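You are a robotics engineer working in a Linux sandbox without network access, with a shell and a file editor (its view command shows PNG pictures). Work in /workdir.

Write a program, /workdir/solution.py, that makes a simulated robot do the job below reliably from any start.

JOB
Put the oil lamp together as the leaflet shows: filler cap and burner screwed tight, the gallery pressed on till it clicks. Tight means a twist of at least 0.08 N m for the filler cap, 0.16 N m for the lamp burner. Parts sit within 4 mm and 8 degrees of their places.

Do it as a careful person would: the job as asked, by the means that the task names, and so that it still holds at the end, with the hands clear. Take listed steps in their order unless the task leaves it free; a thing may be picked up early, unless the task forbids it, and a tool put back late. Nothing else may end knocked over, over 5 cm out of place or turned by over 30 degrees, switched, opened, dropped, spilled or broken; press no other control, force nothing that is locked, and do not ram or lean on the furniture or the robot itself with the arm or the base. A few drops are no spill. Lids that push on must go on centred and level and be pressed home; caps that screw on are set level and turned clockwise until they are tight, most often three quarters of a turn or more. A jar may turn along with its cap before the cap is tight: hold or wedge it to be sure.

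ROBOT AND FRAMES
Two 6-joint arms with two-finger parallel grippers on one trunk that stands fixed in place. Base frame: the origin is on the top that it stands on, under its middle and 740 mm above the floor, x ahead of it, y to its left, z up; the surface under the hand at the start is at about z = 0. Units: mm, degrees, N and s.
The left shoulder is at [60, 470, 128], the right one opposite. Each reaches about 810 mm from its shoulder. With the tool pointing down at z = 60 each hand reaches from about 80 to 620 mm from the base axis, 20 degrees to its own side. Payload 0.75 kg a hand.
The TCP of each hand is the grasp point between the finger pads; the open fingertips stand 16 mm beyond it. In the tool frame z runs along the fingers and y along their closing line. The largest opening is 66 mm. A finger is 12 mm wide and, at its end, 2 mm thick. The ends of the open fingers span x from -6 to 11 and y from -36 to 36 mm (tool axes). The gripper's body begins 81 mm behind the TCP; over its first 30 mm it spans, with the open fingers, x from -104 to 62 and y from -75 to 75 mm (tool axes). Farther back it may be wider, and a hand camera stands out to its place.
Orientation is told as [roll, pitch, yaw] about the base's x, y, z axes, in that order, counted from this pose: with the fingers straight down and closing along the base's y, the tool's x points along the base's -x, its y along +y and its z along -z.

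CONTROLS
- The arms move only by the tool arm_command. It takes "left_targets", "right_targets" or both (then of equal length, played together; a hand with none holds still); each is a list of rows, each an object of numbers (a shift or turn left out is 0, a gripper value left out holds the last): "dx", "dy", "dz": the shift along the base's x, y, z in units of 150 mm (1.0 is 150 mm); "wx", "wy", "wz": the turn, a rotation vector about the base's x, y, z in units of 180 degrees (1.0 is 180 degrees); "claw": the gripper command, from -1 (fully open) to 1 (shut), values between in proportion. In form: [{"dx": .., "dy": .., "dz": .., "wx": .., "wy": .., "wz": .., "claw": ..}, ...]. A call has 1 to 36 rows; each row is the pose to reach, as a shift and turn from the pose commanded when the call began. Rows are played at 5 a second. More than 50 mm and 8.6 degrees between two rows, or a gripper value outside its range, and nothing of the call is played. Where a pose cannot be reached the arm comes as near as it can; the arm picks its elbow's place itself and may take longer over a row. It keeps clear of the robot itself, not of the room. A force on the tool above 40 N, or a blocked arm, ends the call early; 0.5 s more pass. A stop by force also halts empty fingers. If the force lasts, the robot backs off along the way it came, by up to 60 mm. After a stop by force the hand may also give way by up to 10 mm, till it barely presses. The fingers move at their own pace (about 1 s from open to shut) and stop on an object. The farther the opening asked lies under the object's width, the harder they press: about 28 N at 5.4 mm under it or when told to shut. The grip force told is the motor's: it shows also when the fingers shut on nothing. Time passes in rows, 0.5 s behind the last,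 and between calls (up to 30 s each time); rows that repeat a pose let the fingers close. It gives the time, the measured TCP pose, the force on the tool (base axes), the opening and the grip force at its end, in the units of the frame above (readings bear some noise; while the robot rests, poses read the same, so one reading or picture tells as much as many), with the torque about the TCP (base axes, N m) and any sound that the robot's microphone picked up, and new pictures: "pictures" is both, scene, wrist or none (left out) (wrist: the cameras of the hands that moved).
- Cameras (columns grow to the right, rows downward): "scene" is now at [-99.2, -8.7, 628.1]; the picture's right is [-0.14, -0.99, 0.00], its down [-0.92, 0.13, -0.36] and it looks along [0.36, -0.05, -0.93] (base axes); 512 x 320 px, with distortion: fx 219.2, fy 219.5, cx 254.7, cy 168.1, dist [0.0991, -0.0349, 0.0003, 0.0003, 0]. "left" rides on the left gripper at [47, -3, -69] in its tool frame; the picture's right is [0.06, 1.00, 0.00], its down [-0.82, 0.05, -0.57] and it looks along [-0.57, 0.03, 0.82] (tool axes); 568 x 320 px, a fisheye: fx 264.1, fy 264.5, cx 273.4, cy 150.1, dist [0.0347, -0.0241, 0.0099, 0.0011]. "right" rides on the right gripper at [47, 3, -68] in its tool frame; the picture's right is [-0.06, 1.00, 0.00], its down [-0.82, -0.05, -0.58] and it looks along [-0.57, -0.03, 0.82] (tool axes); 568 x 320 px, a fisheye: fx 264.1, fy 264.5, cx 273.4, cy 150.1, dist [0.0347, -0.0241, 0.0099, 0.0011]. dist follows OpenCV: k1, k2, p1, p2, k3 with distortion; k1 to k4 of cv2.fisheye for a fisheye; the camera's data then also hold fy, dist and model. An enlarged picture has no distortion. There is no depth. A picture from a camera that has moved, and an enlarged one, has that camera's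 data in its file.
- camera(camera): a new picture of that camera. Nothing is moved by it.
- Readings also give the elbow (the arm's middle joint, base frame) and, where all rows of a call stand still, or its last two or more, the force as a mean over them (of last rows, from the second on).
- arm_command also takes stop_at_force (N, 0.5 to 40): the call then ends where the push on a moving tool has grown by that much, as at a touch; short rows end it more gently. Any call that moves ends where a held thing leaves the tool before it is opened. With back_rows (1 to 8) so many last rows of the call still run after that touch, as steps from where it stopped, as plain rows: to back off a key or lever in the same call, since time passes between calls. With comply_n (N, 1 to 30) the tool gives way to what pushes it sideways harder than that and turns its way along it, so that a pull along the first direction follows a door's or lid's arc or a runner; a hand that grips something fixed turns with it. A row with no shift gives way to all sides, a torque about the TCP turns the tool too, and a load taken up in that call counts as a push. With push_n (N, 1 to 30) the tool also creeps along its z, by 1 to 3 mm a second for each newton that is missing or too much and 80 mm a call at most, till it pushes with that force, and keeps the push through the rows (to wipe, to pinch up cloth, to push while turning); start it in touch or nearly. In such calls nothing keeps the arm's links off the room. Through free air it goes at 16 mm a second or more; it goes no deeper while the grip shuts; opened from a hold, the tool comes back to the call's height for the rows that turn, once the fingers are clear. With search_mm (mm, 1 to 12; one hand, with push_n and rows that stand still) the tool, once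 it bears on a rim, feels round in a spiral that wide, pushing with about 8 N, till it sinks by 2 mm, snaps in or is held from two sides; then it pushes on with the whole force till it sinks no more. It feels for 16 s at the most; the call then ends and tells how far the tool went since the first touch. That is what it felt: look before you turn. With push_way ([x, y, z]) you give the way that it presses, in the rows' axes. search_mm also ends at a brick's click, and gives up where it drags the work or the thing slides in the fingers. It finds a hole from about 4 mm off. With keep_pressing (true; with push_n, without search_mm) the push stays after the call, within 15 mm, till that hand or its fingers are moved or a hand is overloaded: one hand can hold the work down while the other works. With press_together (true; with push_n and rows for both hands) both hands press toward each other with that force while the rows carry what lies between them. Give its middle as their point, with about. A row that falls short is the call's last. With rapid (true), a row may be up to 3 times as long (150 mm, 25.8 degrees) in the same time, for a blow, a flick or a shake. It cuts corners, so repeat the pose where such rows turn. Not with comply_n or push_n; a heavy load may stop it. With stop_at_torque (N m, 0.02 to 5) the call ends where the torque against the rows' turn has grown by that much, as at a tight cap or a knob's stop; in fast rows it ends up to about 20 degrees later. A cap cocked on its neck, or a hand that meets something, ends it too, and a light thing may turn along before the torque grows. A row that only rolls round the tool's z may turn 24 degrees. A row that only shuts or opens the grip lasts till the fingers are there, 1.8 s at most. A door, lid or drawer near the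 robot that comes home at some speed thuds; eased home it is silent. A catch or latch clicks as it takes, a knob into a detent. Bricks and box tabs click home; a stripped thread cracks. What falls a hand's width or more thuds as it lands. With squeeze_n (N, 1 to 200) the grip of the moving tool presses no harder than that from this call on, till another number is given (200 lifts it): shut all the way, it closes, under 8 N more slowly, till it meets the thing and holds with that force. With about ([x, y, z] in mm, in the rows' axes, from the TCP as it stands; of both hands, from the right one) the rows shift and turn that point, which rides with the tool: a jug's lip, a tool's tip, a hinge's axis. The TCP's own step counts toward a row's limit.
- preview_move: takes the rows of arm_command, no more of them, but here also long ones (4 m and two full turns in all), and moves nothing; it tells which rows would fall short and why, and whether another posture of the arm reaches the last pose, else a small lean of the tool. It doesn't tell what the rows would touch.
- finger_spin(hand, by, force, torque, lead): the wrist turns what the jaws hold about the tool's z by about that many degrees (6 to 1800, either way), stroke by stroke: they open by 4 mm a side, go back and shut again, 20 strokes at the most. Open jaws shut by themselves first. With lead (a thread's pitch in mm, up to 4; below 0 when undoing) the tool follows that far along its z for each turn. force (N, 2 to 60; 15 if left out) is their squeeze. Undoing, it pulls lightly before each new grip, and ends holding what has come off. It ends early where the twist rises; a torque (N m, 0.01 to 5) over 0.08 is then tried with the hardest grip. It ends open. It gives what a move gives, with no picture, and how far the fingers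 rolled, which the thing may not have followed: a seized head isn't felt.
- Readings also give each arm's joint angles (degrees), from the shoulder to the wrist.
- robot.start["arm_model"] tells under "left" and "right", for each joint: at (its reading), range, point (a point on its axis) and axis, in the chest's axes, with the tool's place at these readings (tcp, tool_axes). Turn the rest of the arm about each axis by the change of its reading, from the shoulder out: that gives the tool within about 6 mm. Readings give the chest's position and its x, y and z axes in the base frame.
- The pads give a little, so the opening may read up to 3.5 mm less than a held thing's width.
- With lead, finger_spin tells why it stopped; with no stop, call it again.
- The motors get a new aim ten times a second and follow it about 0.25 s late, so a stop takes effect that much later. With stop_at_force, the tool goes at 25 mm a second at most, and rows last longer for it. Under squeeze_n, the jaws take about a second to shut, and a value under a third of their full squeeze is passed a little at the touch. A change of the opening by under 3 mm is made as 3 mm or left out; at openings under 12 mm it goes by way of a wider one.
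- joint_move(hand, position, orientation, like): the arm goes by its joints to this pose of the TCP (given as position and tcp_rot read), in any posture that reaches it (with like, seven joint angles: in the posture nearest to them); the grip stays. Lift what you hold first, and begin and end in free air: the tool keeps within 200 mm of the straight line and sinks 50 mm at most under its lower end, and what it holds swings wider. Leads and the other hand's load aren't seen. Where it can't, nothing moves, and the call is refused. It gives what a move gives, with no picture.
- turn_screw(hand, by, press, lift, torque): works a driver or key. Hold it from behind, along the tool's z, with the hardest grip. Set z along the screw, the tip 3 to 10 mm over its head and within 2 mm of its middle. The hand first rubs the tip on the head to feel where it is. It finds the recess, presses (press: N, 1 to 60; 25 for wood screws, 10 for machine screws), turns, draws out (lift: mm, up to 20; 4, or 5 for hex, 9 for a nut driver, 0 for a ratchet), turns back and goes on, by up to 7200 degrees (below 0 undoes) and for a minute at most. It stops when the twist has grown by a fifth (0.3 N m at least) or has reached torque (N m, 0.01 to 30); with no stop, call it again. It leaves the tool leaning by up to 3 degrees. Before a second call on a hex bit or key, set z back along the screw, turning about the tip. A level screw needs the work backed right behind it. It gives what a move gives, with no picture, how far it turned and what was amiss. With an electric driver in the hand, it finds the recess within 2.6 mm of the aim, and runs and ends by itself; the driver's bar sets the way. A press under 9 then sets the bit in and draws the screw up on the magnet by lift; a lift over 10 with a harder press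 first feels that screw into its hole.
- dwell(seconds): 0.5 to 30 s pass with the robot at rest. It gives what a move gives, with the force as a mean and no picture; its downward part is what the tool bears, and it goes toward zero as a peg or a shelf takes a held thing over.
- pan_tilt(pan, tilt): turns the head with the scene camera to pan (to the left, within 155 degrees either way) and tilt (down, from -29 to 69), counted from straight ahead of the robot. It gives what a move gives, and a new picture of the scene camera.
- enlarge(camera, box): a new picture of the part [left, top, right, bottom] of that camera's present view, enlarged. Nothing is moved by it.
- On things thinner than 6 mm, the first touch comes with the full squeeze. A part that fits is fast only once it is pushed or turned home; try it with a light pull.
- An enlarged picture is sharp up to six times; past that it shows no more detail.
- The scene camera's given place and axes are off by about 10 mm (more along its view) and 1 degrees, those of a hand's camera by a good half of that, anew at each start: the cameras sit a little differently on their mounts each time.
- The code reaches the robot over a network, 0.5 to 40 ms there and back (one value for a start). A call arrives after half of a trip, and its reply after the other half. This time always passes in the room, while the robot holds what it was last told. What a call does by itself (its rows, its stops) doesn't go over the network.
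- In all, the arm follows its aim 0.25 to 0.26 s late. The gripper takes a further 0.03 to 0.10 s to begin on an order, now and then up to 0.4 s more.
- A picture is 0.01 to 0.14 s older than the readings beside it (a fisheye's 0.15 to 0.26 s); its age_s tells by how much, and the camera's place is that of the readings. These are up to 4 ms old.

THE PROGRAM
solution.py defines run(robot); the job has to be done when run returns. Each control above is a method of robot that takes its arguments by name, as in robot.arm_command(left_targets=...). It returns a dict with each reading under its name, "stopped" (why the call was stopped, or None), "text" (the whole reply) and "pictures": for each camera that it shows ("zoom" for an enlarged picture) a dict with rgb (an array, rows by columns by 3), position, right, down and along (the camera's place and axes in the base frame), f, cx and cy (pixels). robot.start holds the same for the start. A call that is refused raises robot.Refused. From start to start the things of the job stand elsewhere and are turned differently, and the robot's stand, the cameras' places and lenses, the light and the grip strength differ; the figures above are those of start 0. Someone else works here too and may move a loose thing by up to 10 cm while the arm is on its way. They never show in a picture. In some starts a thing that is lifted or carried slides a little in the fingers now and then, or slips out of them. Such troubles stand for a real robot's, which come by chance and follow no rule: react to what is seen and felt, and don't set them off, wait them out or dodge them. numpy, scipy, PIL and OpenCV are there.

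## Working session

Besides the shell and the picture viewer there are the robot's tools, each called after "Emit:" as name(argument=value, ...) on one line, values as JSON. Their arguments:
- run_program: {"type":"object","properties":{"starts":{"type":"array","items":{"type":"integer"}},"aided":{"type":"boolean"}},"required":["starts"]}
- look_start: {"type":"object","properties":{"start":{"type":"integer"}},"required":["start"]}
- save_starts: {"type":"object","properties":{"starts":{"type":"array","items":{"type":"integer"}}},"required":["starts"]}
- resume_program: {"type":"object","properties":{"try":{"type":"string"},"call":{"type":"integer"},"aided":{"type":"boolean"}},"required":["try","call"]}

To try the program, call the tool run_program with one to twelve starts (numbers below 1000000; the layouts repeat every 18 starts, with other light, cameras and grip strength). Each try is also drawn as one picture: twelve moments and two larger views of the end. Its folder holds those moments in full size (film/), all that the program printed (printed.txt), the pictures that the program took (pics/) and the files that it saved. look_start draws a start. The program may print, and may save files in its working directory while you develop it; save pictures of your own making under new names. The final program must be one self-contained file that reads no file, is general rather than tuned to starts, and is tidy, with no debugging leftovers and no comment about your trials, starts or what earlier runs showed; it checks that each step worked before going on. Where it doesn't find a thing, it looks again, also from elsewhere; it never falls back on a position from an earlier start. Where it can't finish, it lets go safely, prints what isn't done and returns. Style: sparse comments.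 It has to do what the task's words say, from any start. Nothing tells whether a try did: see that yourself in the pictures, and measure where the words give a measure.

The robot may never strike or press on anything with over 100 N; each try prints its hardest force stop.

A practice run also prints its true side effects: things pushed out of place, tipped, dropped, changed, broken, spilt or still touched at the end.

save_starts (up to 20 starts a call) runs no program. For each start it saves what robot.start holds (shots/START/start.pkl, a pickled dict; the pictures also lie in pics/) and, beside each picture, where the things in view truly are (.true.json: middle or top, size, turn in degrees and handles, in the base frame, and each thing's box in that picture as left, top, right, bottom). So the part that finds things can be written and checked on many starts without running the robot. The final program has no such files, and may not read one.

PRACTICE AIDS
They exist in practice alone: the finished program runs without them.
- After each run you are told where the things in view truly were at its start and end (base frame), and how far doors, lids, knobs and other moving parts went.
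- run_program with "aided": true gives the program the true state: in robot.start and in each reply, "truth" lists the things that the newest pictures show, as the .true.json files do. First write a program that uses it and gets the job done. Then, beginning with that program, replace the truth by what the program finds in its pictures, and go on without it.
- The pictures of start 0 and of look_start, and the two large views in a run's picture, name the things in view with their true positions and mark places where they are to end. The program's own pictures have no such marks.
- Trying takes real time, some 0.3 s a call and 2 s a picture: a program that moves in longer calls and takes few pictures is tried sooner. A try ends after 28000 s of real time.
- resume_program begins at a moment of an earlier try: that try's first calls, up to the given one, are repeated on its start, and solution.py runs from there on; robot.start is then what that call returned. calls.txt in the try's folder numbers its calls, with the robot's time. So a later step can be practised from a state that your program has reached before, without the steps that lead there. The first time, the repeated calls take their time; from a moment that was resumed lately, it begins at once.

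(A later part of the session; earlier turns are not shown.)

```bash
cd /workdir && cat dev/drop2.py dev/go.py dev/t9.py dev/par.sh dev/fakeall.sh
```

```text
from go import *
class Drop(Go):
    nd=0; todo=()
    def tr(s,n):
        s.link.call('camera',camera='scene'); return s.link.robot.truth[n]
    def screw(s,n):
        h=s.belief.parent[n]
        if h not in SIDES: return 'left'
        if n=='cap': s.release(h,n); return h
        s.stroke(h,n); s.belief.ignored.add('cap'); s.belief.marked.discard('font'); s.release(h,n); return h
    def check_seat(s,h,n):
        if n in SCREWS: s.belief.put(n,s.belief.value[n],[.3,.3,.5,.2,.2,1],SEATS[n].on)
        else: super().check_seat(h,n)
    def insert(s,n):
        if n in s.todo and time.time()<s.end:
            s.todo.remove(n); s.drop(n)
        super().insert(n)
    def drop(s,n):
        h=s.belief.parent[n]; a=s.arms[h]; grip=s.belief.value[n].inv; s.park(OTHER[h])
        for tg in sorted(spun(s.seat(n)),key=lambda tg:np.nan_to_num(np.abs(s.joints(h,(tg@grip).shifted(Z*(SEATS[n].clear+20)))-a.q).max(),nan=999)):
            g=s.joints(h,(tg@grip).shifted(Z*(SEATS[n].clear+20)))
            path=s.room.route(h,a.q,g,a.opening,s.carried(h)) if slack(g)>2 else None
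            if path is not None: break
        rows=a.paced(path,26); T=links(a.side,rows+s.belief.error(h)); pts=s.belief.value[h+' base']@(T[0]+T[1]@s.belief.value[n].p)
        d=np.linalg.norm((pts-s.pose('stand').p)[:,:2],axis=1); want=s.rng.uniform(25,75+.7*RADIUS[n])
        k=int(np.argmax(d<want)) if (d<want).any() else len(d)-1
        a.play(rows[:max(k,1)],hold=0); 
        a.play(rows[max(k-1,0):k+1],hold=0,opening=66); p=s.pose(n); a.settle(66); s.link.call('dwell',seconds=2); a.settle(0.0)
        t=s.tr(n); st=s.link.robot.truth['stand']['centre']
        print(f"DROP {n} d{d[k]:.0f} z{p.p[2]:.0f} -> r{norm(np.subtract(t['centre'],st)[:2]):.0f} t{t['tilt']} z{t['foot_top_z']} [{s.link.robot.n}]",flush=True)
        s.dropped=n
        raise Trouble('dropped')
    def locate(s,near=(),fallen=False):
        n=getattr(s,'dropped',None); s.dropped=None
        if n and s.oracle: s.capture(n)
        super().locate([s.belief.last_seen[m] for m in s.missing if m in s.belief.last_seen] if near else (),fallen)
    def capture(s,n):
        B=s.belief; s.park_both(); t=s.tr(n); T=s.link.robot.truth
        off=(s.pose('stand').p-T['stand']['centre'])*[1,1,0]; c=t['centre']+off; s.nd+=1; data=[]; seen=[]
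        def keep(v):
            o=copy.copy(v); del o.layers,o.tint; o._grain=None; o._blurred={}; s.pose('left'); data.append((o,s.belief.eye(v.camera,v.given),{m:s.pose(m) for m in B.parts},dict(B.value),dict(B.parent),dict(B.slot),B.P.copy(),dict(B.posture),(B.mount,set(B.marked),set(B.ignored)),{a:b for a,b in s.link.state.items() if a!='pictures'}))
        keep(s.picture_of('scene',[B.last_seen[n]+Z*30],150))
        zooms=[]
        for k in range(3):
            for h in sorted(SIDES,key=lambda h:s.span(h,c)):
                s.park(OTHER[h])
                if s.viewpoint(h,c,200+RADIUS[n],lambda g:np.where(g[:,2]<-.6,-g[:,2]*(1 if seen else 3)+2*np.min([np.linalg.norm(g-o,axis=1) for o in seen or [0*Z]],0),-99)):
                    seen.append(unit(c-s.eye(h).p)); v=s.picture_of(h,[c+s.rng.normal(size=3)*[20,20,0]],140); s.observe(v); keep(v)
                    v=s.picture_of(h,[c],np.hypot(RADIUS[n],HEIGHT[n]/2)+25); keep(v); zooms.append((v,s.eye(h))); break
        def score(p): return sum(Scan.edge_score(type('S',(),dict(eye=e,view=v,pixels=lambda q,P,v=v,e=e:v.pixels(e.inv@P)))(),n,p) for v,e in zooms)
        mk=lambda hd,dx=0: Pose(c+dx,about(2,hd)@about(1,t['tilt']))@Pose(-Z*HEIGHT[n]/2)
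        hds=range(0,360,10) if t['tilt']>2 else [0]
        best=None; v=zooms[-1][0]; val,P0=dict(B.value),B.P.copy()
        for hd in sorted(hds,key=lambda hd:-max(score(mk(hd,np.array(dx))) for dx in ([0,0,0],[2,0,0],[-2,0,0],[0,2,0],[0,-2,0])))[:4]:
            p=mk(hd); B.put(n,p,spread(p,c,[3,3,1.5] if n!='burner' else [5,5,4],[2,2,8])); sh=B.observe(v,[n]).get(n,0)
            if best is None or sh>best[0]: best=sh,dict(B.value),B.P.copy()
            B.value,B.P=dict(val),P0.copy()
        _,B.value,B.P=best; B.marked.discard(n); s.observe(v); p=s.pose(n)
        if t['tilt']<1 and t['foot_top_z'][0]<1: B.put(n,Pose(p.p*[1,1,0]),[1,1,.01,.01,.01,.01])
        print(f'   oracle share {best[0]:.2f} t{angle(p.axis,Z):.0f}')
        pickle.dump((n,t,c,p,B.last_seen[n],data),open(f'drop{s.nd}_{n}.pkl','wb'))
def drops(robot,oracle=True,limit=1500):
    J=Drop(Spy(robot)); J.aided=True; J.oracle=oracle; J.rng=np.random.default_rng(int(abs(robot.start['left_position'][0])*10)); J.end=time.time()+limit
    J.todo=list(SEATS)
    J.persist(J.get_bearings,2)
    for n in SEATS:
        if time.time()>J.end: break
        try: J.mount(n)
        except Trouble as e:
            print('   FAIL',n,e,J.link.robot.n,J.nov); J.recover()
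            try: J.leave()
            except Trouble as e: print('   leave',e); return
            if n in ('font','burner','gallery'): return
            for m in J.missing: t=J.tr(m); print('   lost',m,t['centre'],t['tilt']); J.belief.put(m,Pose(np.r_[t['centre'][:2],0]),[5,5,1,1,1,1]); J.belief.ignored.add(m); J.sheer[m]=2
from harness import *
import traceback
class Go(make(Job)):
    def note(s,*a): print('#',*a,file=s.link.robot.f,flush=True)
    def cmp(s,n):
        t=s.link.robot.truth.get(n)
        if not t or n not in s.belief.value or not s.aided: return ''
        return f"truth {t['centre']} t{t['tilt']} {t['foot_top_z']} est {s.pose(n)@(Z*HEIGHT[n]/2)}"
    def mount(s,n):
        s.quiet_ck(n); t=time.time(); s.note('mount',n)
        super().mount(n); s.note('mounted',n,s.cmp(n))
    def quiet_ck(s,name):
        spy=s.link.robot; s.link.robot=None
        pickle.dump((s.__dict__,spy.n,spy.truth),open(f'ck_{name}.pkl','wb')); s.link.robot=spy
    def grasp(s,n,plan):
        s.note('grasp',n,plan.hand,round(angle(plan.grip.axis,-Z))); super().grasp(n,plan)
    def recover(s):
        s.note('recover',s.nov,traceback.format_exc()[-900:].replace('\n',' | ')); super().recover()
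    def get_bearings(s):
        t=time.time(); super().get_bearings(); s.note('bearings')
        if s.aided: s.note('errs',{n[:3]:np.round((s.pose(n)@(Z*HEIGHT[n]/2)-s.link.robot.truth[n]['centre'])[:2]).tolist() for n in SHAPES})
    def look_at_joint(s,c,n):
        r=super().look_at_joint(c,n); s.note('joint',n,c,np.array(s.gap(n,s.seat(n))),s.cmp(n)); return r
import builtins
def qprint(*a,**k):
    t=' '.join(map(str,a))
    if t.endswith('is on.'): return
    if 'bore a twist' in t: return builtins.print(t.split()[1][0]+t.split()[-3],end=' ')
    if 'dropped' in t: return
    builtins.print(t.replace('Trying again: ',f'~[{SPY[0].n}] ').replace('; the commanded pose is now the measured one',''),flush=True)
lib.print=qprint
def go(robot):
    J=Go(Spy(robot)); J.aided=bool(robot.start.get('truth')); t=time.time(); J.assemble(); print(f'total {time.time()-t:.0f}s, robot {J.link.state["time"]}, calls {J.link.robot.n}')
def again(robot,path,names):
    J=Go.resume(robot,path); J.aided=bool(robot.start.get('truth'))
    try:
        for n in names: J.mount(n)
    finally: J.leave()
import sys; sys.path.insert(0,'/workdir/dev')
from fake import *
name=sys.argv[1]; xy=np.array(eval(sys.argv[2]),float)
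print([round(angle(r.axis,Z)) for r in rests(name)])
for ri,r in enumerate(rests(name)[1:]):
  for hd in range(0,360,45):
    J=Fake(10,np.random.default_rng(hd)); J.identify(None); J.park_both()
    for n in ('font','cap','burner','ring','wick'):
        if n!=name: J.belief.put(n,Pose(SEATS[n].at),[.3]*6,SEATS[n].on)
    p=Pose(R=about(2,hd))@r; m=p@(Z*HEIGHT[name]/2); J.belief.put(name,p.shifted(np.r_[xy-m[:2],0]),[1]*6)
    t=time.time()
    try: J.fetch(name); e='ok'
    except Trouble as x: e=x
    print(round(angle(r.axis,Z)),hd,J.log,e,f'{time.time()-t:.0f}s')
export OMP_NUM_THREADS=1 OPENBLAS_NUM_THREADS=1 OPENCV_FOR_THREADS_NUM=1; cd /workdir/dev; p=$1; l=$2; shift; shift
(timeout 560 python3 $p "list($l)[0::2]" "$@" > /tmp/f1 2>&1 & timeout 560 python3 $p "list($l)[1::2]" "$@" > /tmp/f2 2>&1; wait); cat /tmp/f1 /tmp/f2 | sort -n -s -k1,1 | cut -c1-200
export OMP_NUM_THREADS=1 OPENBLAS_NUM_THREADS=1; cd /workdir
(timeout 280 python3 dev/fake.py $1 0 1 2 3 4 5 6 7 8 > /tmp/f1 2>&1 & timeout 280 python3 dev/fake.py $1 9 10 11 12 13 14 15 16 17 > /tmp/f2 2>&1; wait); cat /tmp/f1 /tmp/f2 | cut -c1-260
```

```bash
cd /workdir && cat src/55_search.py src/60_hands.py
```

```text
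# ---------------------------------------------------------------- finding a thing that lies anyhow

class Search:
    """Finds a part at any height and tilt, by how its edges and its colour fit several pictures at once."""

    def __init__(self, name, room):
        self.name, self.room, self.shots = name, room, []
        self.middle, self.size = Z * HEIGHT[name] / 2, np.hypot(RADIUS[name], HEIGHT[name] / 2)
        self.rng = np.random.default_rng(0)
        edges = [visible_edges(name, self.middle + about(1, a) @ Z * 300, self.size / 16) for a in range(0, 181, 4)]
        counts = np.array([len(P) for P, _ in edges])
        self.worth = (counts / counts.mean()) ** 0.3
        self.edges = np.float32([np.c_[P - self.middle, T][np.linspace(0, len(P) - 1, 96).astype(int)] for P, T in edges])
        profile = np.vstack([np.linspace(s.a, s.b, 4, endpoint=False, axis=1).reshape(-1, 2) for s in SHAPES[name]])
        profile = profile[self.rng.choice(len(profile), 20, p=profile[:, 0] / profile[:, 0].sum())]
        self.solid = np.float32([0.93 * (r * heading(137.5 * i) + z * Z - self.middle) for i, (r, z) in enumerate(profile)])
        self.hull = part_balls(name)[:, :3] - self.middle

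    def add(self, scan):
        """Take in a picture; what known parts account for counts little."""
        B, view = self.room.belief, scan.view
        plain = Scan(view, scan.eye)
        new, every = (sum(s.stuff[kind] for kind in {STUFF[self.name], "pale" if self.name == "shade" else None} - {None})
                      for s in (scan, plain))
        known = np.zeros(new.shape, np.float32)
        for name in B.parts:
            if (scan.eye.inv @ B.pose(name).p)[2] > HEIGHT[name]:
                for u in scan.pixels(B.pose(name) @ B.outline(view, name, 2)[0]).astype(int):
                    cv2.circle(known, tuple(u.tolist()), 2, 0.8, -1)
        every[scan.hidden] = 0
        likely = ramp(cv2.GaussianBlur(every, (0, 0), 4), -0.1, 0.15) * (1 - known) * ~scan.hidden
        colour = 0.6 * every + 0.4 * new - 0.5 * plain.table
        self.shots.append((view, scan.eye, np.dstack([view.grain(0.5) * likely[..., None], colour])))

    @staticmethod
    def frames(axes, towards):
        x = unit(towards - (towards * axes).sum(1, keepdims=True) * axes)
        return np.float32(np.stack([x, np.cross(axes, x), axes], 1))

    def scores(self, crowd, blur, stride=2):
        """How well poses, each a middle and an axis, fit the pictures; without a stride, by colour alone."""
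        total = 0
        for view, eye, maps in self.shots:
            c, a = np.float32(eye.inv @ crowd[:, :3]), crowd[:, 3:] @ eye.R
            sigma = max(0.9, blur * view.f / np.median(c[:, 2]).clip(80))
            F, maps = self.frames(a, -c), cv2.GaussianBlur(maps, (0, 0), sigma)
            colour = sample(maps[..., 2], view.pixels(c[:, None] + self.solid @ F), cv2.BORDER_CONSTANT)
            total += max(0.3, 8 * blur / self.size) * colour.mean(1)
            if stride:
                k = np.round(np.degrees(np.arccos(-(unit(c) * a).sum(1).clip(-1, 1))) / 4).astype(int)
                edges = self.edges[k, ::stride]
                Q, T = c[:, None] + edges[..., :3] @ F, edges[..., 3:] @ F
                x, y = np.moveaxis(T[..., :2] * Q[..., 2:] - Q[..., :2] * T[..., 2:], -1, 0)
                g = sample(maps, view.pixels(Q), cv2.BORDER_CONSTANT)
                fit = (g[..., 0] * (y * y - x * x) - 2 * g[..., 1] * x * y) / (x * x + y * y + 1e-9)
                total += fit.mean(1) * self.worth[k] * max(1, sigma / 1.5) ** 0.7
        return total / len(self.shots) - (crowd[:, 5] < 0.3) * (self.name in MARKS)

    def guesses(self, point, span, perched, count=30000):
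        """Random poses round a point that touch the table, or something on it; half of them near a pose of rest."""
        rng = self.rng
        rest = rng.choice([pose.axis for pose in rests(self.name)], count)
        axes = np.einsum("nij,nj->ni", about(2, rng.uniform(0, 360, count)), rest)
        axes = unit(axes + rng.normal(size=(count, 3)) * rng.choice([0.03, 0.15, 0.4, 9], (count, 1)))
        middles = point * [1, 1, 0] + rng.uniform(-span, span, (count, 3)) * [1, 1, 0]
        if not perched:
            middles[:, 2] = -(self.frames(axes, X)[..., 2] @ self.hull.T).min(1)
            return np.c_[middles, axes]
        middles[:, 2] = rng.uniform(10, 130 + self.size, count)
        gap = self.room.distance(middles)
        return np.c_[middles, axes][(gap < np.minimum(self.size, middles[:, 2] - 1)) & (gap > -3)]

    def climb(self, crowd):
        """Let the best of these poses improve by ever finer trials. Returns the score and the pose of the winner."""
        size, rng = self.size, self.rng
        crowd = crowd[np.argsort(-self.scores(crowd, size / 9))]
        for count, brood, blur in ((1500, 10, 0.1), (700, 14, 0.07), (300, 24, 0.05), (100, 50, 0.035), (40, 80, 0.025),
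                                   (16, 100, 0.016), (8, 100, 0.01)):
            crowd = crowd[:count]
            jitter = rng.normal(size=(brood, len(crowd), 6)) * rng.uniform(0.3, 1.5, (brood, len(crowd), 1))
            jitter[0] = 0
            young = crowd + jitter * np.repeat([size, 1.5], 3) * blur
            young[..., 3:] = unit(young[..., 3:])
            scores = self.scores(young.reshape(-1, 6), size * blur, 1 + (count > 200)).reshape(brood, -1)
            crowd, scores = young[scores.argmax(0), np.arange(len(crowd))], scores.max(0)
            afloat = self.room.distance(crowd[:, None, :3] + self.hull @ self.frames(crowd[:, 3:], X)).min(1)
            scores -= 0.3 * ramp(np.abs(afloat) - size * blur, 3, 15)
            crowd = crowd[np.argsort(-scores)]
        return scores.max(), Pose(crowd[0, :3], swing(Z, crowd[0, 3:])) @ Pose(-self.middle)

    def best(self, point, span):
        found = []
        for perched in (False, True):
            batches = [self.guesses(point, span, perched) for _ in range(int(3 + 2 * span / self.size) * (1 + perched))]
            crowd = np.vstack(batches)
            if len(crowd) > 100:
                colour = np.concatenate([self.scores(crowd[i:i + 30000], self.size / 5, 0) for i in range(0, len(crowd), 30000)])
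                found.append(self.climb(crowd[np.argsort(-colour)[:30000 if perched else 15000]]))
        score, pose = max(found, key=lambda f: f[0])
        if self.name == "wick" and pose.axis[2] < 0:
            pose = pose @ Pose(2 * self.middle, about(1, 180))
        return score, pose


# ---------------------------------------------------------------- looking and moving

def tool_axes(yaw, tilt=0.0):
    """Fingers down, leaning away from the hand's camera by tilt."""
    return about(2, yaw) @ about(1, -np.asarray(tilt, float)) @ DOWN


def raw_pixels(lens, points):
    """Pixels in a camera's own picture of points in its frame."""
    r = np.maximum(np.hypot(points[..., 0], points[..., 1]), 1e-9)
    k = lens["dist"]
    if lens["model"] == "fisheye":
        t = np.arctan2(r, points[..., 2])
        bent = t * (1 + k[0] * t ** 2 + k[1] * t ** 4 + k[2] * t ** 6 + k[3] * t ** 8)
    else:
        t = np.minimum(r / np.maximum(points[..., 2], 1e-3), 1.7)
        bent = t * (1 + k[0] * t ** 2 + k[1] * t ** 4)
    return points[..., :2] * (bent / r)[..., None] * [lens["f"], lens["fy"]] + [lens["cx"], lens["cy"]]


class Hands:
    def __init__(self, robot):
        self.link = Link(robot)
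        self.lens = dict(robot.start["pictures"])
        self.head = camera_pose(self.lens["scene"])
        self.arms = {name: Arm(self.link, name) for name in SIDES}
        self.belief = Belief(self.link, self.arms)
        self.room = Room(self.belief)

    def pose(self, name):
        for hand, arm in self.arms.items():
            self.belief.follow(hand, arm.q)
        return self.belief.pose(name)

    def eye(self, camera):
        self.pose("left")
        return self.belief.eye(camera, self.head)

    def turn_head(self, pan, tilt):
        reply = self.link.call("pan_tilt", pan=float(pan), tilt=float(np.clip(tilt, -25, 69)))
        self.head = camera_pose(reply["pictures"]["scene"])

    def picture(self, camera, centre, half):
        """An enlarged picture round centre, both in units of the distance along the view."""
        lens = self.lens[camera]
        size = np.array(lens["rgb"].shape[1::-1])
        half = max(half, (42 if camera == "scene" else 46) / lens["f"])
        left, mid, right = raw_pixels(lens, np.array([[centre[0] + s * half, centre[1], 1.0] for s in (-1, 0, 1)]))
        tall = 0.3 * (right[0] - left[0]) if camera == "scene" else 5
        low = np.clip([left[0], mid[1] - tall], 0, size - 10)
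        high = np.clip([right[0], mid[1] + tall], low + 10, size)
        zoom = self.link.call("enlarge", camera=camera, box=[float(x) for x in (*low, *high)])["pictures"]["zoom"]
        return View(camera, zoom["rgb"], camera_pose(zoom), zoom["f"], np.array([zoom["cx"], zoom["cy"]]))

    def picture_of(self, camera, points, border=12.0):
        Q = self.eye(camera).inv @ np.asarray(points, float)
        Q[:, 2] = np.maximum(Q[:, 2], 20)
        flat = np.clip(Q[:, :2] / Q[:, 2:], -1.3, 1.3)
        extent = np.ptp(flat, axis=0) / 2 + border / Q[:, 2].mean()
        return self.picture(camera, (flat.min(0) + flat.max(0)) / 2,
                            max(extent[0], extent[1] * (1.6 if camera == "scene" else 1)))

    def look(self, camera, *names, border=12.0):
        """Enlarge these parts, update from all that shows, and return the shares of edges found."""
        points = np.vstack([self.pose(name) @ part_balls(name)[:, :3] for name in names])
        return self.observe(self.picture_of(camera, points, border))

    def survey(self, hand):
        return self.observe(self.picture(hand, (0.0, -0.25), 1.05))

    def observe(self, view, names=None):
        return self.belief.observe(view, self.belief.parts if names is None else names)

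    def observe_anew(self, view, names, name, doubt):
        """Update from a picture; a part may have shifted by the wider doubt, if that fits clearly better."""
        B = self.belief
        before = dict(B.value), B.P.copy()
        shares = self.observe(view, names)
        if shares.get(name, 1) < 0.85:
            after, (B.value, B.P) = (B.value, B.P), before
            B.doubt(name, doubt)
            wider = self.observe(view, names)
            if wider.get(name, 0) > max(0.5, shares[name] + 0.1):
                return wider
            B.value, B.P = after
        return shares

    def carried(self, hand):
        B = self.belief
        return [(name, B.value[name]) for name in B.parts if B.parent[name] == hand]

    def joints(self, hand, pose):
        return self.belief.joints(hand, pose.p, pose.R)

    def play(self, hand, path, **options):
        stopped = self.arms[hand].play(path, **options)
        if stopped:
            raise Trouble(stopped)

    def travel(self, hand, goal, opening=None, hold=3):
        """Go round everything to a pose, or to joint readings."""
        arm = self.arms[hand]
        q = self.joints(hand, goal) if isinstance(goal, Pose) else goal
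        carried = self.carried(hand)
        path = None if slack(q) <= 0 else self.room.route(hand, arm.q, q, max(arm.opening, opening or 0), carried)
        if path is None:
            raise Trouble(f"no clear way for the {hand} arm")
        self.play(hand, arm.paced(path, 26 if carried else 42), hold=hold, opening=opening)

    def straight(self, hand, goal, start=None):
        start = start or self.pose(hand)
        d = start.offset_to(goal)
        poses = [start.nudged(d * t) for t in np.linspace(0, 1, 13)[1:]]
        path = self.belief.joints(hand, np.array([p.p for p in poses]), np.array([p.R for p in poses]))
        if slack(path).min() < -1:
            raise Trouble(f"out of the {hand} arm's reach")
        return path

    def glide(self, hand, goal, speed=10.0, **options):
        self.play(hand, self.arms[hand].paced(self.straight(hand, goal), speed), **options)

    def creep(self, hand, goal, line, point=(0, 0, 0), push=5.0):
        """Feed the tool along a line in small steps, steering a point of it. Returns how far it stayed short."""
        arm, stalled, before, forces = self.arms[hand], 0, np.inf, []
        while True:
            tool = self.pose(hand)
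            miss = goal @ point - tool @ point
            ahead = miss @ line
            force = -arm.reading("wrist_force") @ line
            if before - ahead > 0.4:
                stalled, forces = 0, forces + [force]
            else:
                stalled += 9 if force > np.median(forces) + push else 1
            if ahead < 0.8 or stalled >= 18:
                return ahead
            gain = 0.4 if stalled else 1.0
            turn = 0.4 * gain * tool.offset_to(goal)[3:].clip(-1, 1)
            shift = 0.6 * gain * (miss - ahead * line).clip(-2, 2) + line * (2.0 if ahead > 3 else 1.5)
            if arm.send([np.r_[shift - np.cross(np.radians(turn), tool.R @ point), turn]]):
                raise Trouble(f"the {hand} hand met something")
            before = ahead

    def approach(self, hand, goal, line, run_up, **options):
        """Come up to a pose along a line, with the play of the joints taken up first."""
        start = goal.shifted(-line * run_up)
        sideways = unit(np.cross(Z, start.p - self.arms[hand].shoulder))
        arm = self.arms[hand]
        first = start.shifted(sideways * 4 - line * 10)
        path = np.vstack([self.straight(hand, first), self.straight(hand, start.shifted(sideways), first)])
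        self.play(hand, arm.paced(path, 6), **options)

    def park(self, hand):
        if norm(self.pose(hand).p - parking(hand).p) > 40:
            self.travel(hand, parking(hand), opening=FULL_OPEN, hold=0)

    def park_both(self):
        first, second = sorted(SIDES, key=lambda hand: -self.pose(hand).p[2])
        try:
            self.park(first)
        except Trouble:
            self.park(second)
            self.park(first)
        self.park(second)

    def find_fingers(self, hand):
        """Learn how a hand's camera sits, from the fingers in its picture. Returns the share of their edges found."""
        view, mount = self.picture(hand, (0.0, 0.0), 0.8), self.belief.mount[hand]
        P, T, _, _ = finger_edges(self.arms[hand].opening).edges(mount.p, 4.0)
        shifts = np.mgrid[-20:20:1.5, -15:15:1.5, -33:33:1.5].reshape(3, -1).T
        inward = np.sign(P) * Y - Z
        u, ahead, dark, light = (view.pixels((points - mount.p - shifts[:, None]) @ mount.R)
                                 for points in (P, P + 0.1 * T, P + inward, P - inward))
        contrast = ramp(sample(view.layers[..., 0], light) - sample(view.layers[..., 0], dark), 0, 50)
        score = (view.alignment(u, unit(ahead - u)[..., ::-1] * [1, -1], 3.0) + 2 * contrast).mean(1)
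        self.belief.put(hand + " eye", mount.shifted(shifts[score.argmax()]), [2, 2, 3, 0.6, 0.6, 0.6])
        return self.observe(view, [hand]).get(hand, 0)

    def calibrate(self, hand, count=5):
        """Learn the arm's errors from wide pictures of the parts, taken in varied postures."""
        B, arm = self.belief, self.arms[hand]
        for yaw, least in ((0, 0.9), (-60, 0.88), (-120, 0.85), (60, 0.8)):
            if yaw:
                self.travel(hand, Pose(parking(hand).p, tool_axes(arm.side * yaw)), FULL_OPEN)
            if self.find_fingers(hand) > least:
                break
        else:
            raise Trouble(f"the {hand} hand's camera does not make out its fingers")
        rng = np.random.default_rng(1)
        places = np.array([B.pose(name).p for name in B.parts])
        worth = np.array([RADIUS[name] ** 0.5 for name in B.parts])
        n = 1500
        p = np.c_[rng.uniform(60, 480, n), arm.side * rng.uniform(-40, 400, n), rng.uniform(130, 260, n)]
        R = tool_axes(rng.uniform(-180, 180, n), rng.choice([0, 0, -25, 25], n))
        q = B.joints(hand, p, R)
        eye = B.value[hand + " eye"]
        Q = (places - (p + R @ eye.p)[:, None]) @ (R @ eye.R)
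        u, v = Q[..., 0] / Q[..., 2], Q[..., 1] / Q[..., 2]
        seen = (Q[..., 2] > 0) & (np.abs(u) < 0.85) & (v > -1.1) & ((v < -0.3) | ((np.abs(u) < 0.25) & (v < 0.5)))
        merit = np.log(1e-3 + (seen * worth / np.linalg.norm(Q, axis=2).clip(250)).sum(1))
        usable = (slack(q) > 8) & (seen.sum(1) >= 3)
        usable[usable] = self.room.clearance(hand, q[usable], FULL_OPEN) > 45
        q, merit, low, done = q[usable], merit[usable], p[usable, 2] < 200, []
        for _ in range(min(len(q), 3 * count)):
            novelty = np.min([np.linalg.norm((q - d) / [25, 25, 30, 25, 30, 70], axis=1) for d in done or [q * 0]], 0)
            wary = len(done) < 2 or len(B.parts) < len(SHAPES)
            i = np.argmax(merit + 0.6 * novelty.clip(0, 3) * bool(done) - np.abs(q - arm.q).max(1) / 250 - 50 * low * wary)
            merit[i] = -np.inf
            path = self.room.route(hand, arm.q, q[i], FULL_OPEN, margin=40)
            if path is not None:
                self.play(hand, arm.paced(path), hold=3)
                if sum(share > 0.5 for share in self.survey(hand).values()) >= 2:
                    done.append(q[i])
            if len(done) == count:
                return
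        if len(done) < 3:
            raise Trouble(f"the {hand} hand's camera does not make out the parts")

    def viewpoint(self, hand, point, distance, liking):
        """Bring a hand's camera to look at a point, from the direction liked best."""
        B, arm = self.belief, self.arms[hand]
        yaw, tilt, far, pitch = (g.ravel() for g in np.meshgrid(np.arange(-180, 180, 15.0), (-20, 0, 20, 35, 50, 65),
                                                                (1, 1.3, 1.7), (-0.3, -0.6)))
        R, eye = tool_axes(yaw, tilt), B.value[hand + " eye"]
        sight = np.einsum("nij,nj->ni", R @ eye.R, unit(np.c_[0 * pitch, pitch, 1 + 0 * pitch]))
        q = B.joints(hand, point - sight * (distance * far)[:, None] - R @ eye.p, R)
        merit = liking(sight) - 0.7 * far - np.abs(q - arm.q).max(1) / 400
        usable = (slack(q) > 6) & (merit > -9)
        usable[usable] = self.room.clearance(hand, q[usable], FULL_OPEN) > 25
        for i in np.flatnonzero(usable)[np.argsort(-merit[usable])][:25]:
            path = self.room.route(hand, arm.q, q[i], FULL_OPEN, margin=25)
            if path is not None:
                self.play(hand, arm.paced(path), hold=3, opening=FULL_OPEN)
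                return True
        return False
```

```bash
cd /workdir && cat src/65_find.py src/80_job.py
```

```text
# ---------------------------------------------------------------- knowing the table

UNSEEN = {"parts": (Pose((300, 0, 80)), np.array([600, 420, 80])),
          "behind": (Pose((650, 200, 130)), np.array([150, 300, 135]))}
MAST_FOOT = Pose((0, 0, 20)), np.array([40, 40, 25])
LEAFLET_LEAN, LEAFLET_HEIGHT, WALL_BEHIND = 27.0, 297.0, 198.0

# Where a hand goes to search: first behind the mast and under the arms, where the head cannot see.
LOOKOUTS = [np.array([x, side * y, 0.0]) for x, y in ((-100, 110), (280, 420), (150, 170), (400, 170))
            for side in (1, -1)]

# The search's score for a part that is really there; glass and bright steel show few edges.
FAIR_SCORE = {name: 0.9 for name in SHAPES} | {"cap": 1.1, "chimney": 0.62, "spreader": 0.55}


class Finding(Hands):
    def __init__(self, robot):
        super().__init__(robot)
        self.landmarks = {}
        self.sheer = {name: 0.6 if STUFF[name] == "pale" else 0.25 for name in SHAPES}

    @property
    def missing(self):
        return [name for name in SHAPES if name not in self.belief.value]

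    def span(self, hand, point):
        return norm((point - self.belief.value[hand + " base"].p)[:2])

    def landmark(self, name, height):
        given, rays = self.landmarks[name]
        return on_level(self.belief.eye("scene", given), rays, height)

    def furnish(self):
        """Place block, leaflet and wall from where the head saw them."""
        furniture = self.room.furniture = {}
        if "block" in self.landmarks:
            furniture["block"] = Pose(self.landmark("block", 10)), np.array([24, 24, 11])
        if "leaflet" in self.landmarks:
            foot = self.landmark("leaflet", 0)
            slope, x = np.polyfit(foot[:, 1], foot[:, 0], 1)
            left, right = foot[:, 1].max(), foot[:, 1].min()
            frame = Pose((x + slope * (left + right) / 2, (left + right) / 2, 0), about(2, -np.degrees(slope)))
            half = np.array([60, (left - right) / 2 + 8, LEAFLET_HEIGHT / 2 + 10])
            furniture["leaflet"] = frame @ Pose(R=about(1, LEAFLET_LEAN)) @ Pose(half * [1, 0, 1] - [3, 0, 15]), half
            furniture["wall"] = Pose(frame.p + X * (WALL_BEHIND + 500)), np.array([500, 2000, 2000])

    def overview(self, pan):
        self.turn_head(pan, 69)
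        view = stitch([self.picture("scene", (u, v), 0.39) for u in (-0.37, 0.37) for v in (-0.5, -0.05, 0.4)])
        if pan:
            self.turn_head(0, 69)
        return view

    def scan(self, view):
        """A picture's maps, with the leaflet, the wall and the known parts taken out."""
        B = self.belief
        self.pose("left")
        scan = Scan(view, B.eye(view.camera, view.given))
        if view.camera == "scene":
            foot = scan.leaflet()
            if foot is not None:
                self.landmarks.setdefault("leaflet", (view.given, view.rays(foot)))
        self.furnish()
        ground = scan.ground(np.dstack(np.meshgrid(*(np.arange(4, n, 8) for n in view.size))))
        sight = ground + (scan.eye.p - ground) * np.linspace(0.005, 1, 30)[:, None, None, None] ** 1.5
        for box in [MAST_FOOT] + [box for name, box in self.room.furniture.items() if name != "block"]:
            blocked = (box_distance(box, sight) < 0).any(0)
            scan.hidden |= cv2.resize(blocked.astype(np.uint8), tuple(view.size)) > 0
        scan.blank(scan.hidden)
        for name in B.parts:
            if (scan.eye.inv @ B.pose(name).p)[2] > HEIGHT[name]:
                scan.explain(name, B.pose(name))
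        return scan

    def identify(self, view):
        """Find the missing parts in a picture; the large ones first, as they set the camera right."""
        B, scan = self.belief, self.scan(view)
        large = [name for name in self.missing if name in ("stand", "shade")]
        for names in (large, [name for name in self.missing if name not in large] + ["block"]):
            found = scan.find(names)
            block = found.pop("block", None)
            if block and block.score > 1.3 and view.camera == "scene":
                self.landmarks.setdefault("block", (view.given, view.rays(scan.pixels(block.pose @ (Z * 10)))))
            for name, find in found.items():
                B.spot(view, name, find.pose)
            shares = self.observe(view) if found else {}
            for name in found:
                if shares.get(name, 0) < (0.48 if name == "chimney" else 0.6):
                    B.forget(name)
            scan.eye = B.eye(view.camera, view.given)
        self.furnish()

    def hand_view(self, point, distance, half, liking):
        """A picture of a point, by the nearer hand if it can."""
        for hand in sorted(SIDES, key=lambda hand: self.span(hand, point)):
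            self.park(OTHER[hand])
            if self.viewpoint(hand, point, distance, lambda s: np.where(s[:, 2] < -0.62, liking(s), -99)):
                return self.picture_of(hand, [point], half)
        return None

    def look_round(self, near):
        """Pictures to search, from ever farther afield; glass shows best at a slant."""
        def from_above(points):
            steepness = 0.75 if "chimney" in self.missing else 1
            return filter(None, (self.hand_view(point, 340, 200, lambda s: -3 * np.abs(s[:, 2] + steepness))
                                 for point in points))

        if near:
            self.park_both()
            yield self.overview(0)
        yield from from_above(near + LOOKOUTS)
        for pan in (0, 60, -60):
            self.park_both()
            yield self.overview(pan)
        glimpsed = [self.belief.last_seen[name] for name in self.missing if name in self.belief.last_seen]
        yield from from_above([point + 70 * heading(a) for point in glimpsed for a in (0, 120, 240)])

    def locate(self):
        """Find the parts that the head has not seen standing."""
        for view in self.look_round([]) if self.missing else ():
            self.identify(view)
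            if not self.missing:
                return
        for name in self.missing:
            self.retrieve(name)

    def adopt(self, name, pose):
        """Take up a pose that was searched for; one near a pose of rest on the table is made that."""
        middle, shift, turn = Z * HEIGHT[name] / 2, 2.0, 3.0
        for rest in rests(name):
            if abs(angle(rest.axis, Z) - angle(pose.axis, Z)) < 7 and abs((rest @ middle - pose @ middle)[2]) < 3.5:
                rest = rest.turned(about(2, bearing(pose.axis)), 0)
                pose = rest.shifted((pose @ middle - rest @ middle) * [1, 1, 0])
                shift, turn = (0.01, 0.01) if abs(rest.axis[2]) > 0.99 else (1.0, 1.0)
        self.belief.put(name, pose, spread(pose, pose @ middle, [2, 2, shift], [turn, turn, 4]))

    def examine(self, name, point, span):
        """Look at a place from several sides. Returns whether the part was made out there."""
        search, sights = Search(name, self.room), []

        def liking(sight):
            hidden = self.room.distance(point - sight[:, None] * np.linspace(30, 200, 9)[:, None]).min(1) < 8
            novelty = np.min([np.linalg.norm(sight - other, axis=1) for other in sights or [0 * Z]], 0)
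            return 2 * novelty - sight[:, 2] * (1 if sights else 3) - 1.5 * hidden

        while len(sights) < 4:
            view = self.hand_view(point, 200 + search.size, max(100, span + search.size), liking)
            if view is None:
                break
            sights.append(unit(point - self.eye(view.camera).p))
            self.observe(view)
            search.add(self.scan(view))
            if len(sights) > 1:
                score, pose = search.best(point, span)
                if score < 0.5 * FAIR_SCORE[name] and len(sights) > 2:
                    break
                self.adopt(name, pose)
                if score / FAIR_SCORE[name] + self.look(view.camera, name, border=25).get(name, 0) > 1.55:
                    return True
                del self.belief.value[name]
        return False

    def leads(self, name):
        """Places where a lost part may be, and how far round them: patches of its colour, the lamp, its last place."""
        B, near = self.belief, 30 + np.hypot(RADIUS[name], HEIGHT[name] / 2)
        last = [B.last_seen[name]] if name in B.last_seen else []
        for count, view in enumerate(self.look_round(last)):
            scan = self.scan(view)
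            spots = scan.ground(scan.seeds(name), min(RADIUS[name], HEIGHT[name] / 2))
            spots = [spot for spot in spots if body_distance(spot) > -25 and abs(spot[1]) < 520]
            yield from ((spot, near) for spot in spots[:1])
            if count == 0 and last:
                if "stand" in B.value and norm(self.pose("stand").p - last[0]) < 280:
                    yield self.pose("stand").p + Z * (50 + 50 * B.on_lamp("burner")), near + 60
                yield last[0] + Z * 20, near + 60
            yield from ((spot, near) for spot in spots[1:3])

    def retrieve(self, name):
        """Find a part that may have fallen or been knocked over."""
        tried = []
        for point, span in self.leads(name):
            if all(norm((point - before)[:2]) + span / 2 > reach for before, reach in tried):
                if self.examine(name, point, span):
                    return
                tried.append((point, span))
                if len(tried) == 8:
                    break
        raise Trouble(f"cannot find the {name}")

    def follow_lamp(self):
        """Find the half-built lamp again after it has been moved."""
        B = self.belief
        B.doubt("stand", [45, 45, 0, 0, 0, 0])
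        view = self.picture_of("scene", [self.pose("stand").p], 190)
        if max(self.observe(view, [name for name in B.parts if B.on_lamp(name)]).values(), default=0) < 0.5:
            raise Trouble("cannot see the lamp")

    def refresh(self):
        """Check from the head that the loose things are still in place, and find those that are not."""
        B = self.belief
        poses = {name: self.pose(name) for name in B.parts if B.parent[name] is None}
        view = self.picture_of("scene", [pose @ (Z * z) for pose in poses.values() for z in (0, 60)], 90)
        scan = Scan(view, self.eye("scene"))
        bare = {name: scan.bare_share(name, pose) for name, pose in poses.items()}
        moved = [name for name in poses if bare[name] > self.sheer[name]
                 and (name != "chimney" or self.look("scene", name).get(name, 1) < 0.5)]
        for name in moved:
            if name == "stand" and B.on_lamp("font"):
                self.follow_lamp()
            else:
                B.forget(name)
                self.identify(self.picture_of("scene", [poses[name].p + Z * 30], 150))
                if name in self.missing:
                    self.retrieve(name)
            if norm(self.pose(name).p - poses[name].p) < 8:
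                self.sheer[name] = bare[name] + 0.15
        if "block" in self.landmarks and scan.bare_share("block", Pose(self.landmark("block", 10) - 10 * Z)) > 0.5:
            del self.landmarks["block"]
            self.identify(self.overview(0))
        return bool(moved)

    def mark(self, name):
        """Learn how the font's filler or the ring's spokes are turned."""
        B = self.belief
        for camera in ("scene", *SIDES):
            if name in B.marked:
                return
            if camera in SIDES:
                self.park(OTHER[camera])
                if not self.viewpoint(camera, self.pose(name) @ (Z * HEIGHT[name]), 220, lambda s: -s[:, 2]):
                    continue
            view = self.picture_of(camera, self.pose(name) @ part_balls(name)[:, :3], 20)
            if self.observe(view).get(name, 0) > 0.5:
                B.find_mark(view, name)
        if name not in B.marked:
            raise Trouble(f"cannot see how the {name} is turned")


# ---------------------------------------------------------------- the job

UPRIGHT_REACH = 550.0
FAULTS = (Trouble, ArithmeticError, LookupError, ValueError, cv2.error)


class Job(Fitting):
    def get_bearings(self):
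        """Find the parts, and learn from them how arms and cameras truly stand."""
        self.room.furniture = UNSEEN
        self.park_both()
        for pan in (0, 25, -25):
            if len(self.missing) > 2 or "leaflet" not in self.landmarks:
                self.identify(self.overview(pan))
        if len(self.belief.parts) < 4:
            raise Trouble("cannot find the parts")
        for hand in SIDES:
            self.park(OTHER[hand])
            self.calibrate(hand)
            self.furnish()
        self.locate()

    def draw_stand_near(self):
        """Screwing needs an upright hand over the lamp; if none reaches that far, draw the stand a little nearer."""
        def far(point):
            return min(self.span(hand, point) for hand in SIDES)

        self.refresh()
        stand = self.pose("stand")
        spots = np.array([stand.p + r * heading(a) for r in (0, 20, 30, 40) for a in YAWS])
        goal = min(spots[self.room.free(spots, "stand") > RADIUS["stand"] + 10], key=far, default=stand.p)
        if far(stand.p) < UPRIGHT_REACH or far(goal) > far(stand.p) - 10:
            return
        way = unit(goal - stand.p)
        hooks = [stand.inv @ Pose(stand.p + 48 * way + 30 * Z, tool_axes(bearing(way) + yaw)) for yaw in (90, -90)]
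        plan = self.handiest("stand", hooks)
        hand, hook = plan.hand, self.reach_for("stand", plan, 0.0)
        self.creep(hand, hook, -Z)
        self.creep(hand, hook.shifted(goal - stand.p + 14 * way), way, push=15)
        self.belief.value["stand"] = Pose(goal, stand.R)
        self.belief.doubt("stand", [6, 6, 0, 0, 0, 0])
        self.glide(hand, self.pose(hand).shifted(-8 * way), 4)
        self.back_off(hand)
        self.look("scene", "stand")

    def check_seat(self, hand, name):
        """See that a part which has been let go sits in its place."""
        B, seat = self.belief, SEATS[name]
        placed = Pose(seat.at, B.value[name].R)
        B.put(name, placed, [0.7, 0.7, 1.5, 1.5, 1.5, 1], seat.on)
        view = self.picture_of(hand, self.pose(name) @ part_balls(name)[:, :3], 20)
        names = [n for n in B.parts if B.on_lamp(n)]
        share = self.observe_anew(view, names, name, [4, 4, 8, 5, 5, 0]).get(name, 0)
        miss, height, tilt = self.gap(name, self.seat(name))
        fast = name in SCREWS or name == "gallery"
        if share < 0.4 and not fast:
            B.forget(name)
            raise Trouble(f"the {name} is not on the lamp")
        if (miss > 3 or abs(height) > 3 or tilt > 6) and not fast:
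            B.put(name, self.pose(name), [1, 1, 1, 2, 2, 1])
            raise Trouble(f"the {name} sits {miss:.0f} mm aside, {height:.0f} mm high and {tilt:.0f} degrees askew")
        B.put(name, placed, [0.3, 0.3, 0.3, 0.2, 0.2, 1], seat.on)
        if height > 3:
            raise Trouble(f"the {name} still stands {height:.0f} mm high")

    def attempt(self, name, holds):
        """Take a part on from wherever it has got to."""
        B = self.belief
        for lost in self.missing:
            self.retrieve(lost)
        if holds >= 2:
            self.put_aside(name)
        if B.parent[name] is None:
            self.fetch(name)
        hand = B.holder(name)
        if hand:
            self.link.heard = ""
            self.insert(name)
            if name not in SCREWS:
                self.release(hand, name)
                self.back_off(hand)
        if name in SCREWS:
            hand = self.screw(name)
            self.back_off(hand)
        if name == "gallery" and "snap" not in self.link.heard:
            hand = self.snap(name)
            self.back_off(hand)
            if "snap" not in self.link.heard:
                raise Trouble("the gallery did not click")
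        self.check_seat(hand or "scene", name)

    def withdraw(self, hand):
        """Get a hand out of a tight place: up with what it holds, else open and back along its fingers."""
        B, arm = self.belief, self.arms[hand]
        arm.settle()
        for name, _ in self.carried(hand):
            if self.grips_still(hand):
                miss, height, _ = self.gap(name, self.seat(name))
                rise = SEATS[name].clear + 15 - height if miss < 30 else LIFT - self.pose(name).p[2]
                if rise > 2:
                    self.glide(hand, self.pose(hand).shifted(Z * rise), 6)
                return
            B.forget(name)
            arm.load = 0.0
        if arm.reading("finger_force") > 5:
            arm.settle(min(FULL_OPEN, arm.opening + 16))
        if self.room.clearance(hand, arm.q, arm.opening)[0] < 20 or self.pose(hand).p[2] < 60:
            self.back_off(hand)

    def recover(self):
        for hand in SIDES:
            self.snags[hand].append(self.pose(hand))
            try:
                self.withdraw(hand)
            except FAULTS as trouble:
                print(f"The {hand} hand could not draw back: {trouble}.")

    def persist(self, step, tries):
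        for left in reversed(range(tries)):
            try:
                return step()
            except FAULTS as trouble:
                if not left:
                    raise
                print(f"Trying again: {trouble}.")
                self.recover()

    def mount(self, name):
        holds = 0

        def step():
            nonlocal holds
            holds = holds % 2 + 1 if name in self.belief.value and self.belief.holder(name) else 0
            self.attempt(name, holds)

        self.persist(step, 8)
        print(f"The {name} is on.")

    def leave(self):
        """Put down whatever is held, and take the hands away."""
        self.recover()
        for hand in SIDES:
            for name, _ in self.carried(hand):
                try:
                    self.put_aside(name)
                except FAULTS as trouble:
                    print(f"The {name} could not be put aside: {trouble}.")
        self.persist(self.park_both, 2)

    def assemble(self):
        left = list(SEATS)
        try:
            self.persist(self.get_bearings, 2)
            self.persist(self.draw_stand_near, 3)
            while left:
                self.mount(left[0])
                left.pop(0)
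        except FAULTS as trouble:
            print(f"Giving up: {trouble}.")
        finally:
            print(f"Not put on: {', '.join(left)}." if left else "The lamp is put together.")
            try:
                self.leave()
            except FAULTS as trouble:
                print(f"The hands could not be taken away: {trouble}.")


def run(robot):
    Job(robot).assemble()
```

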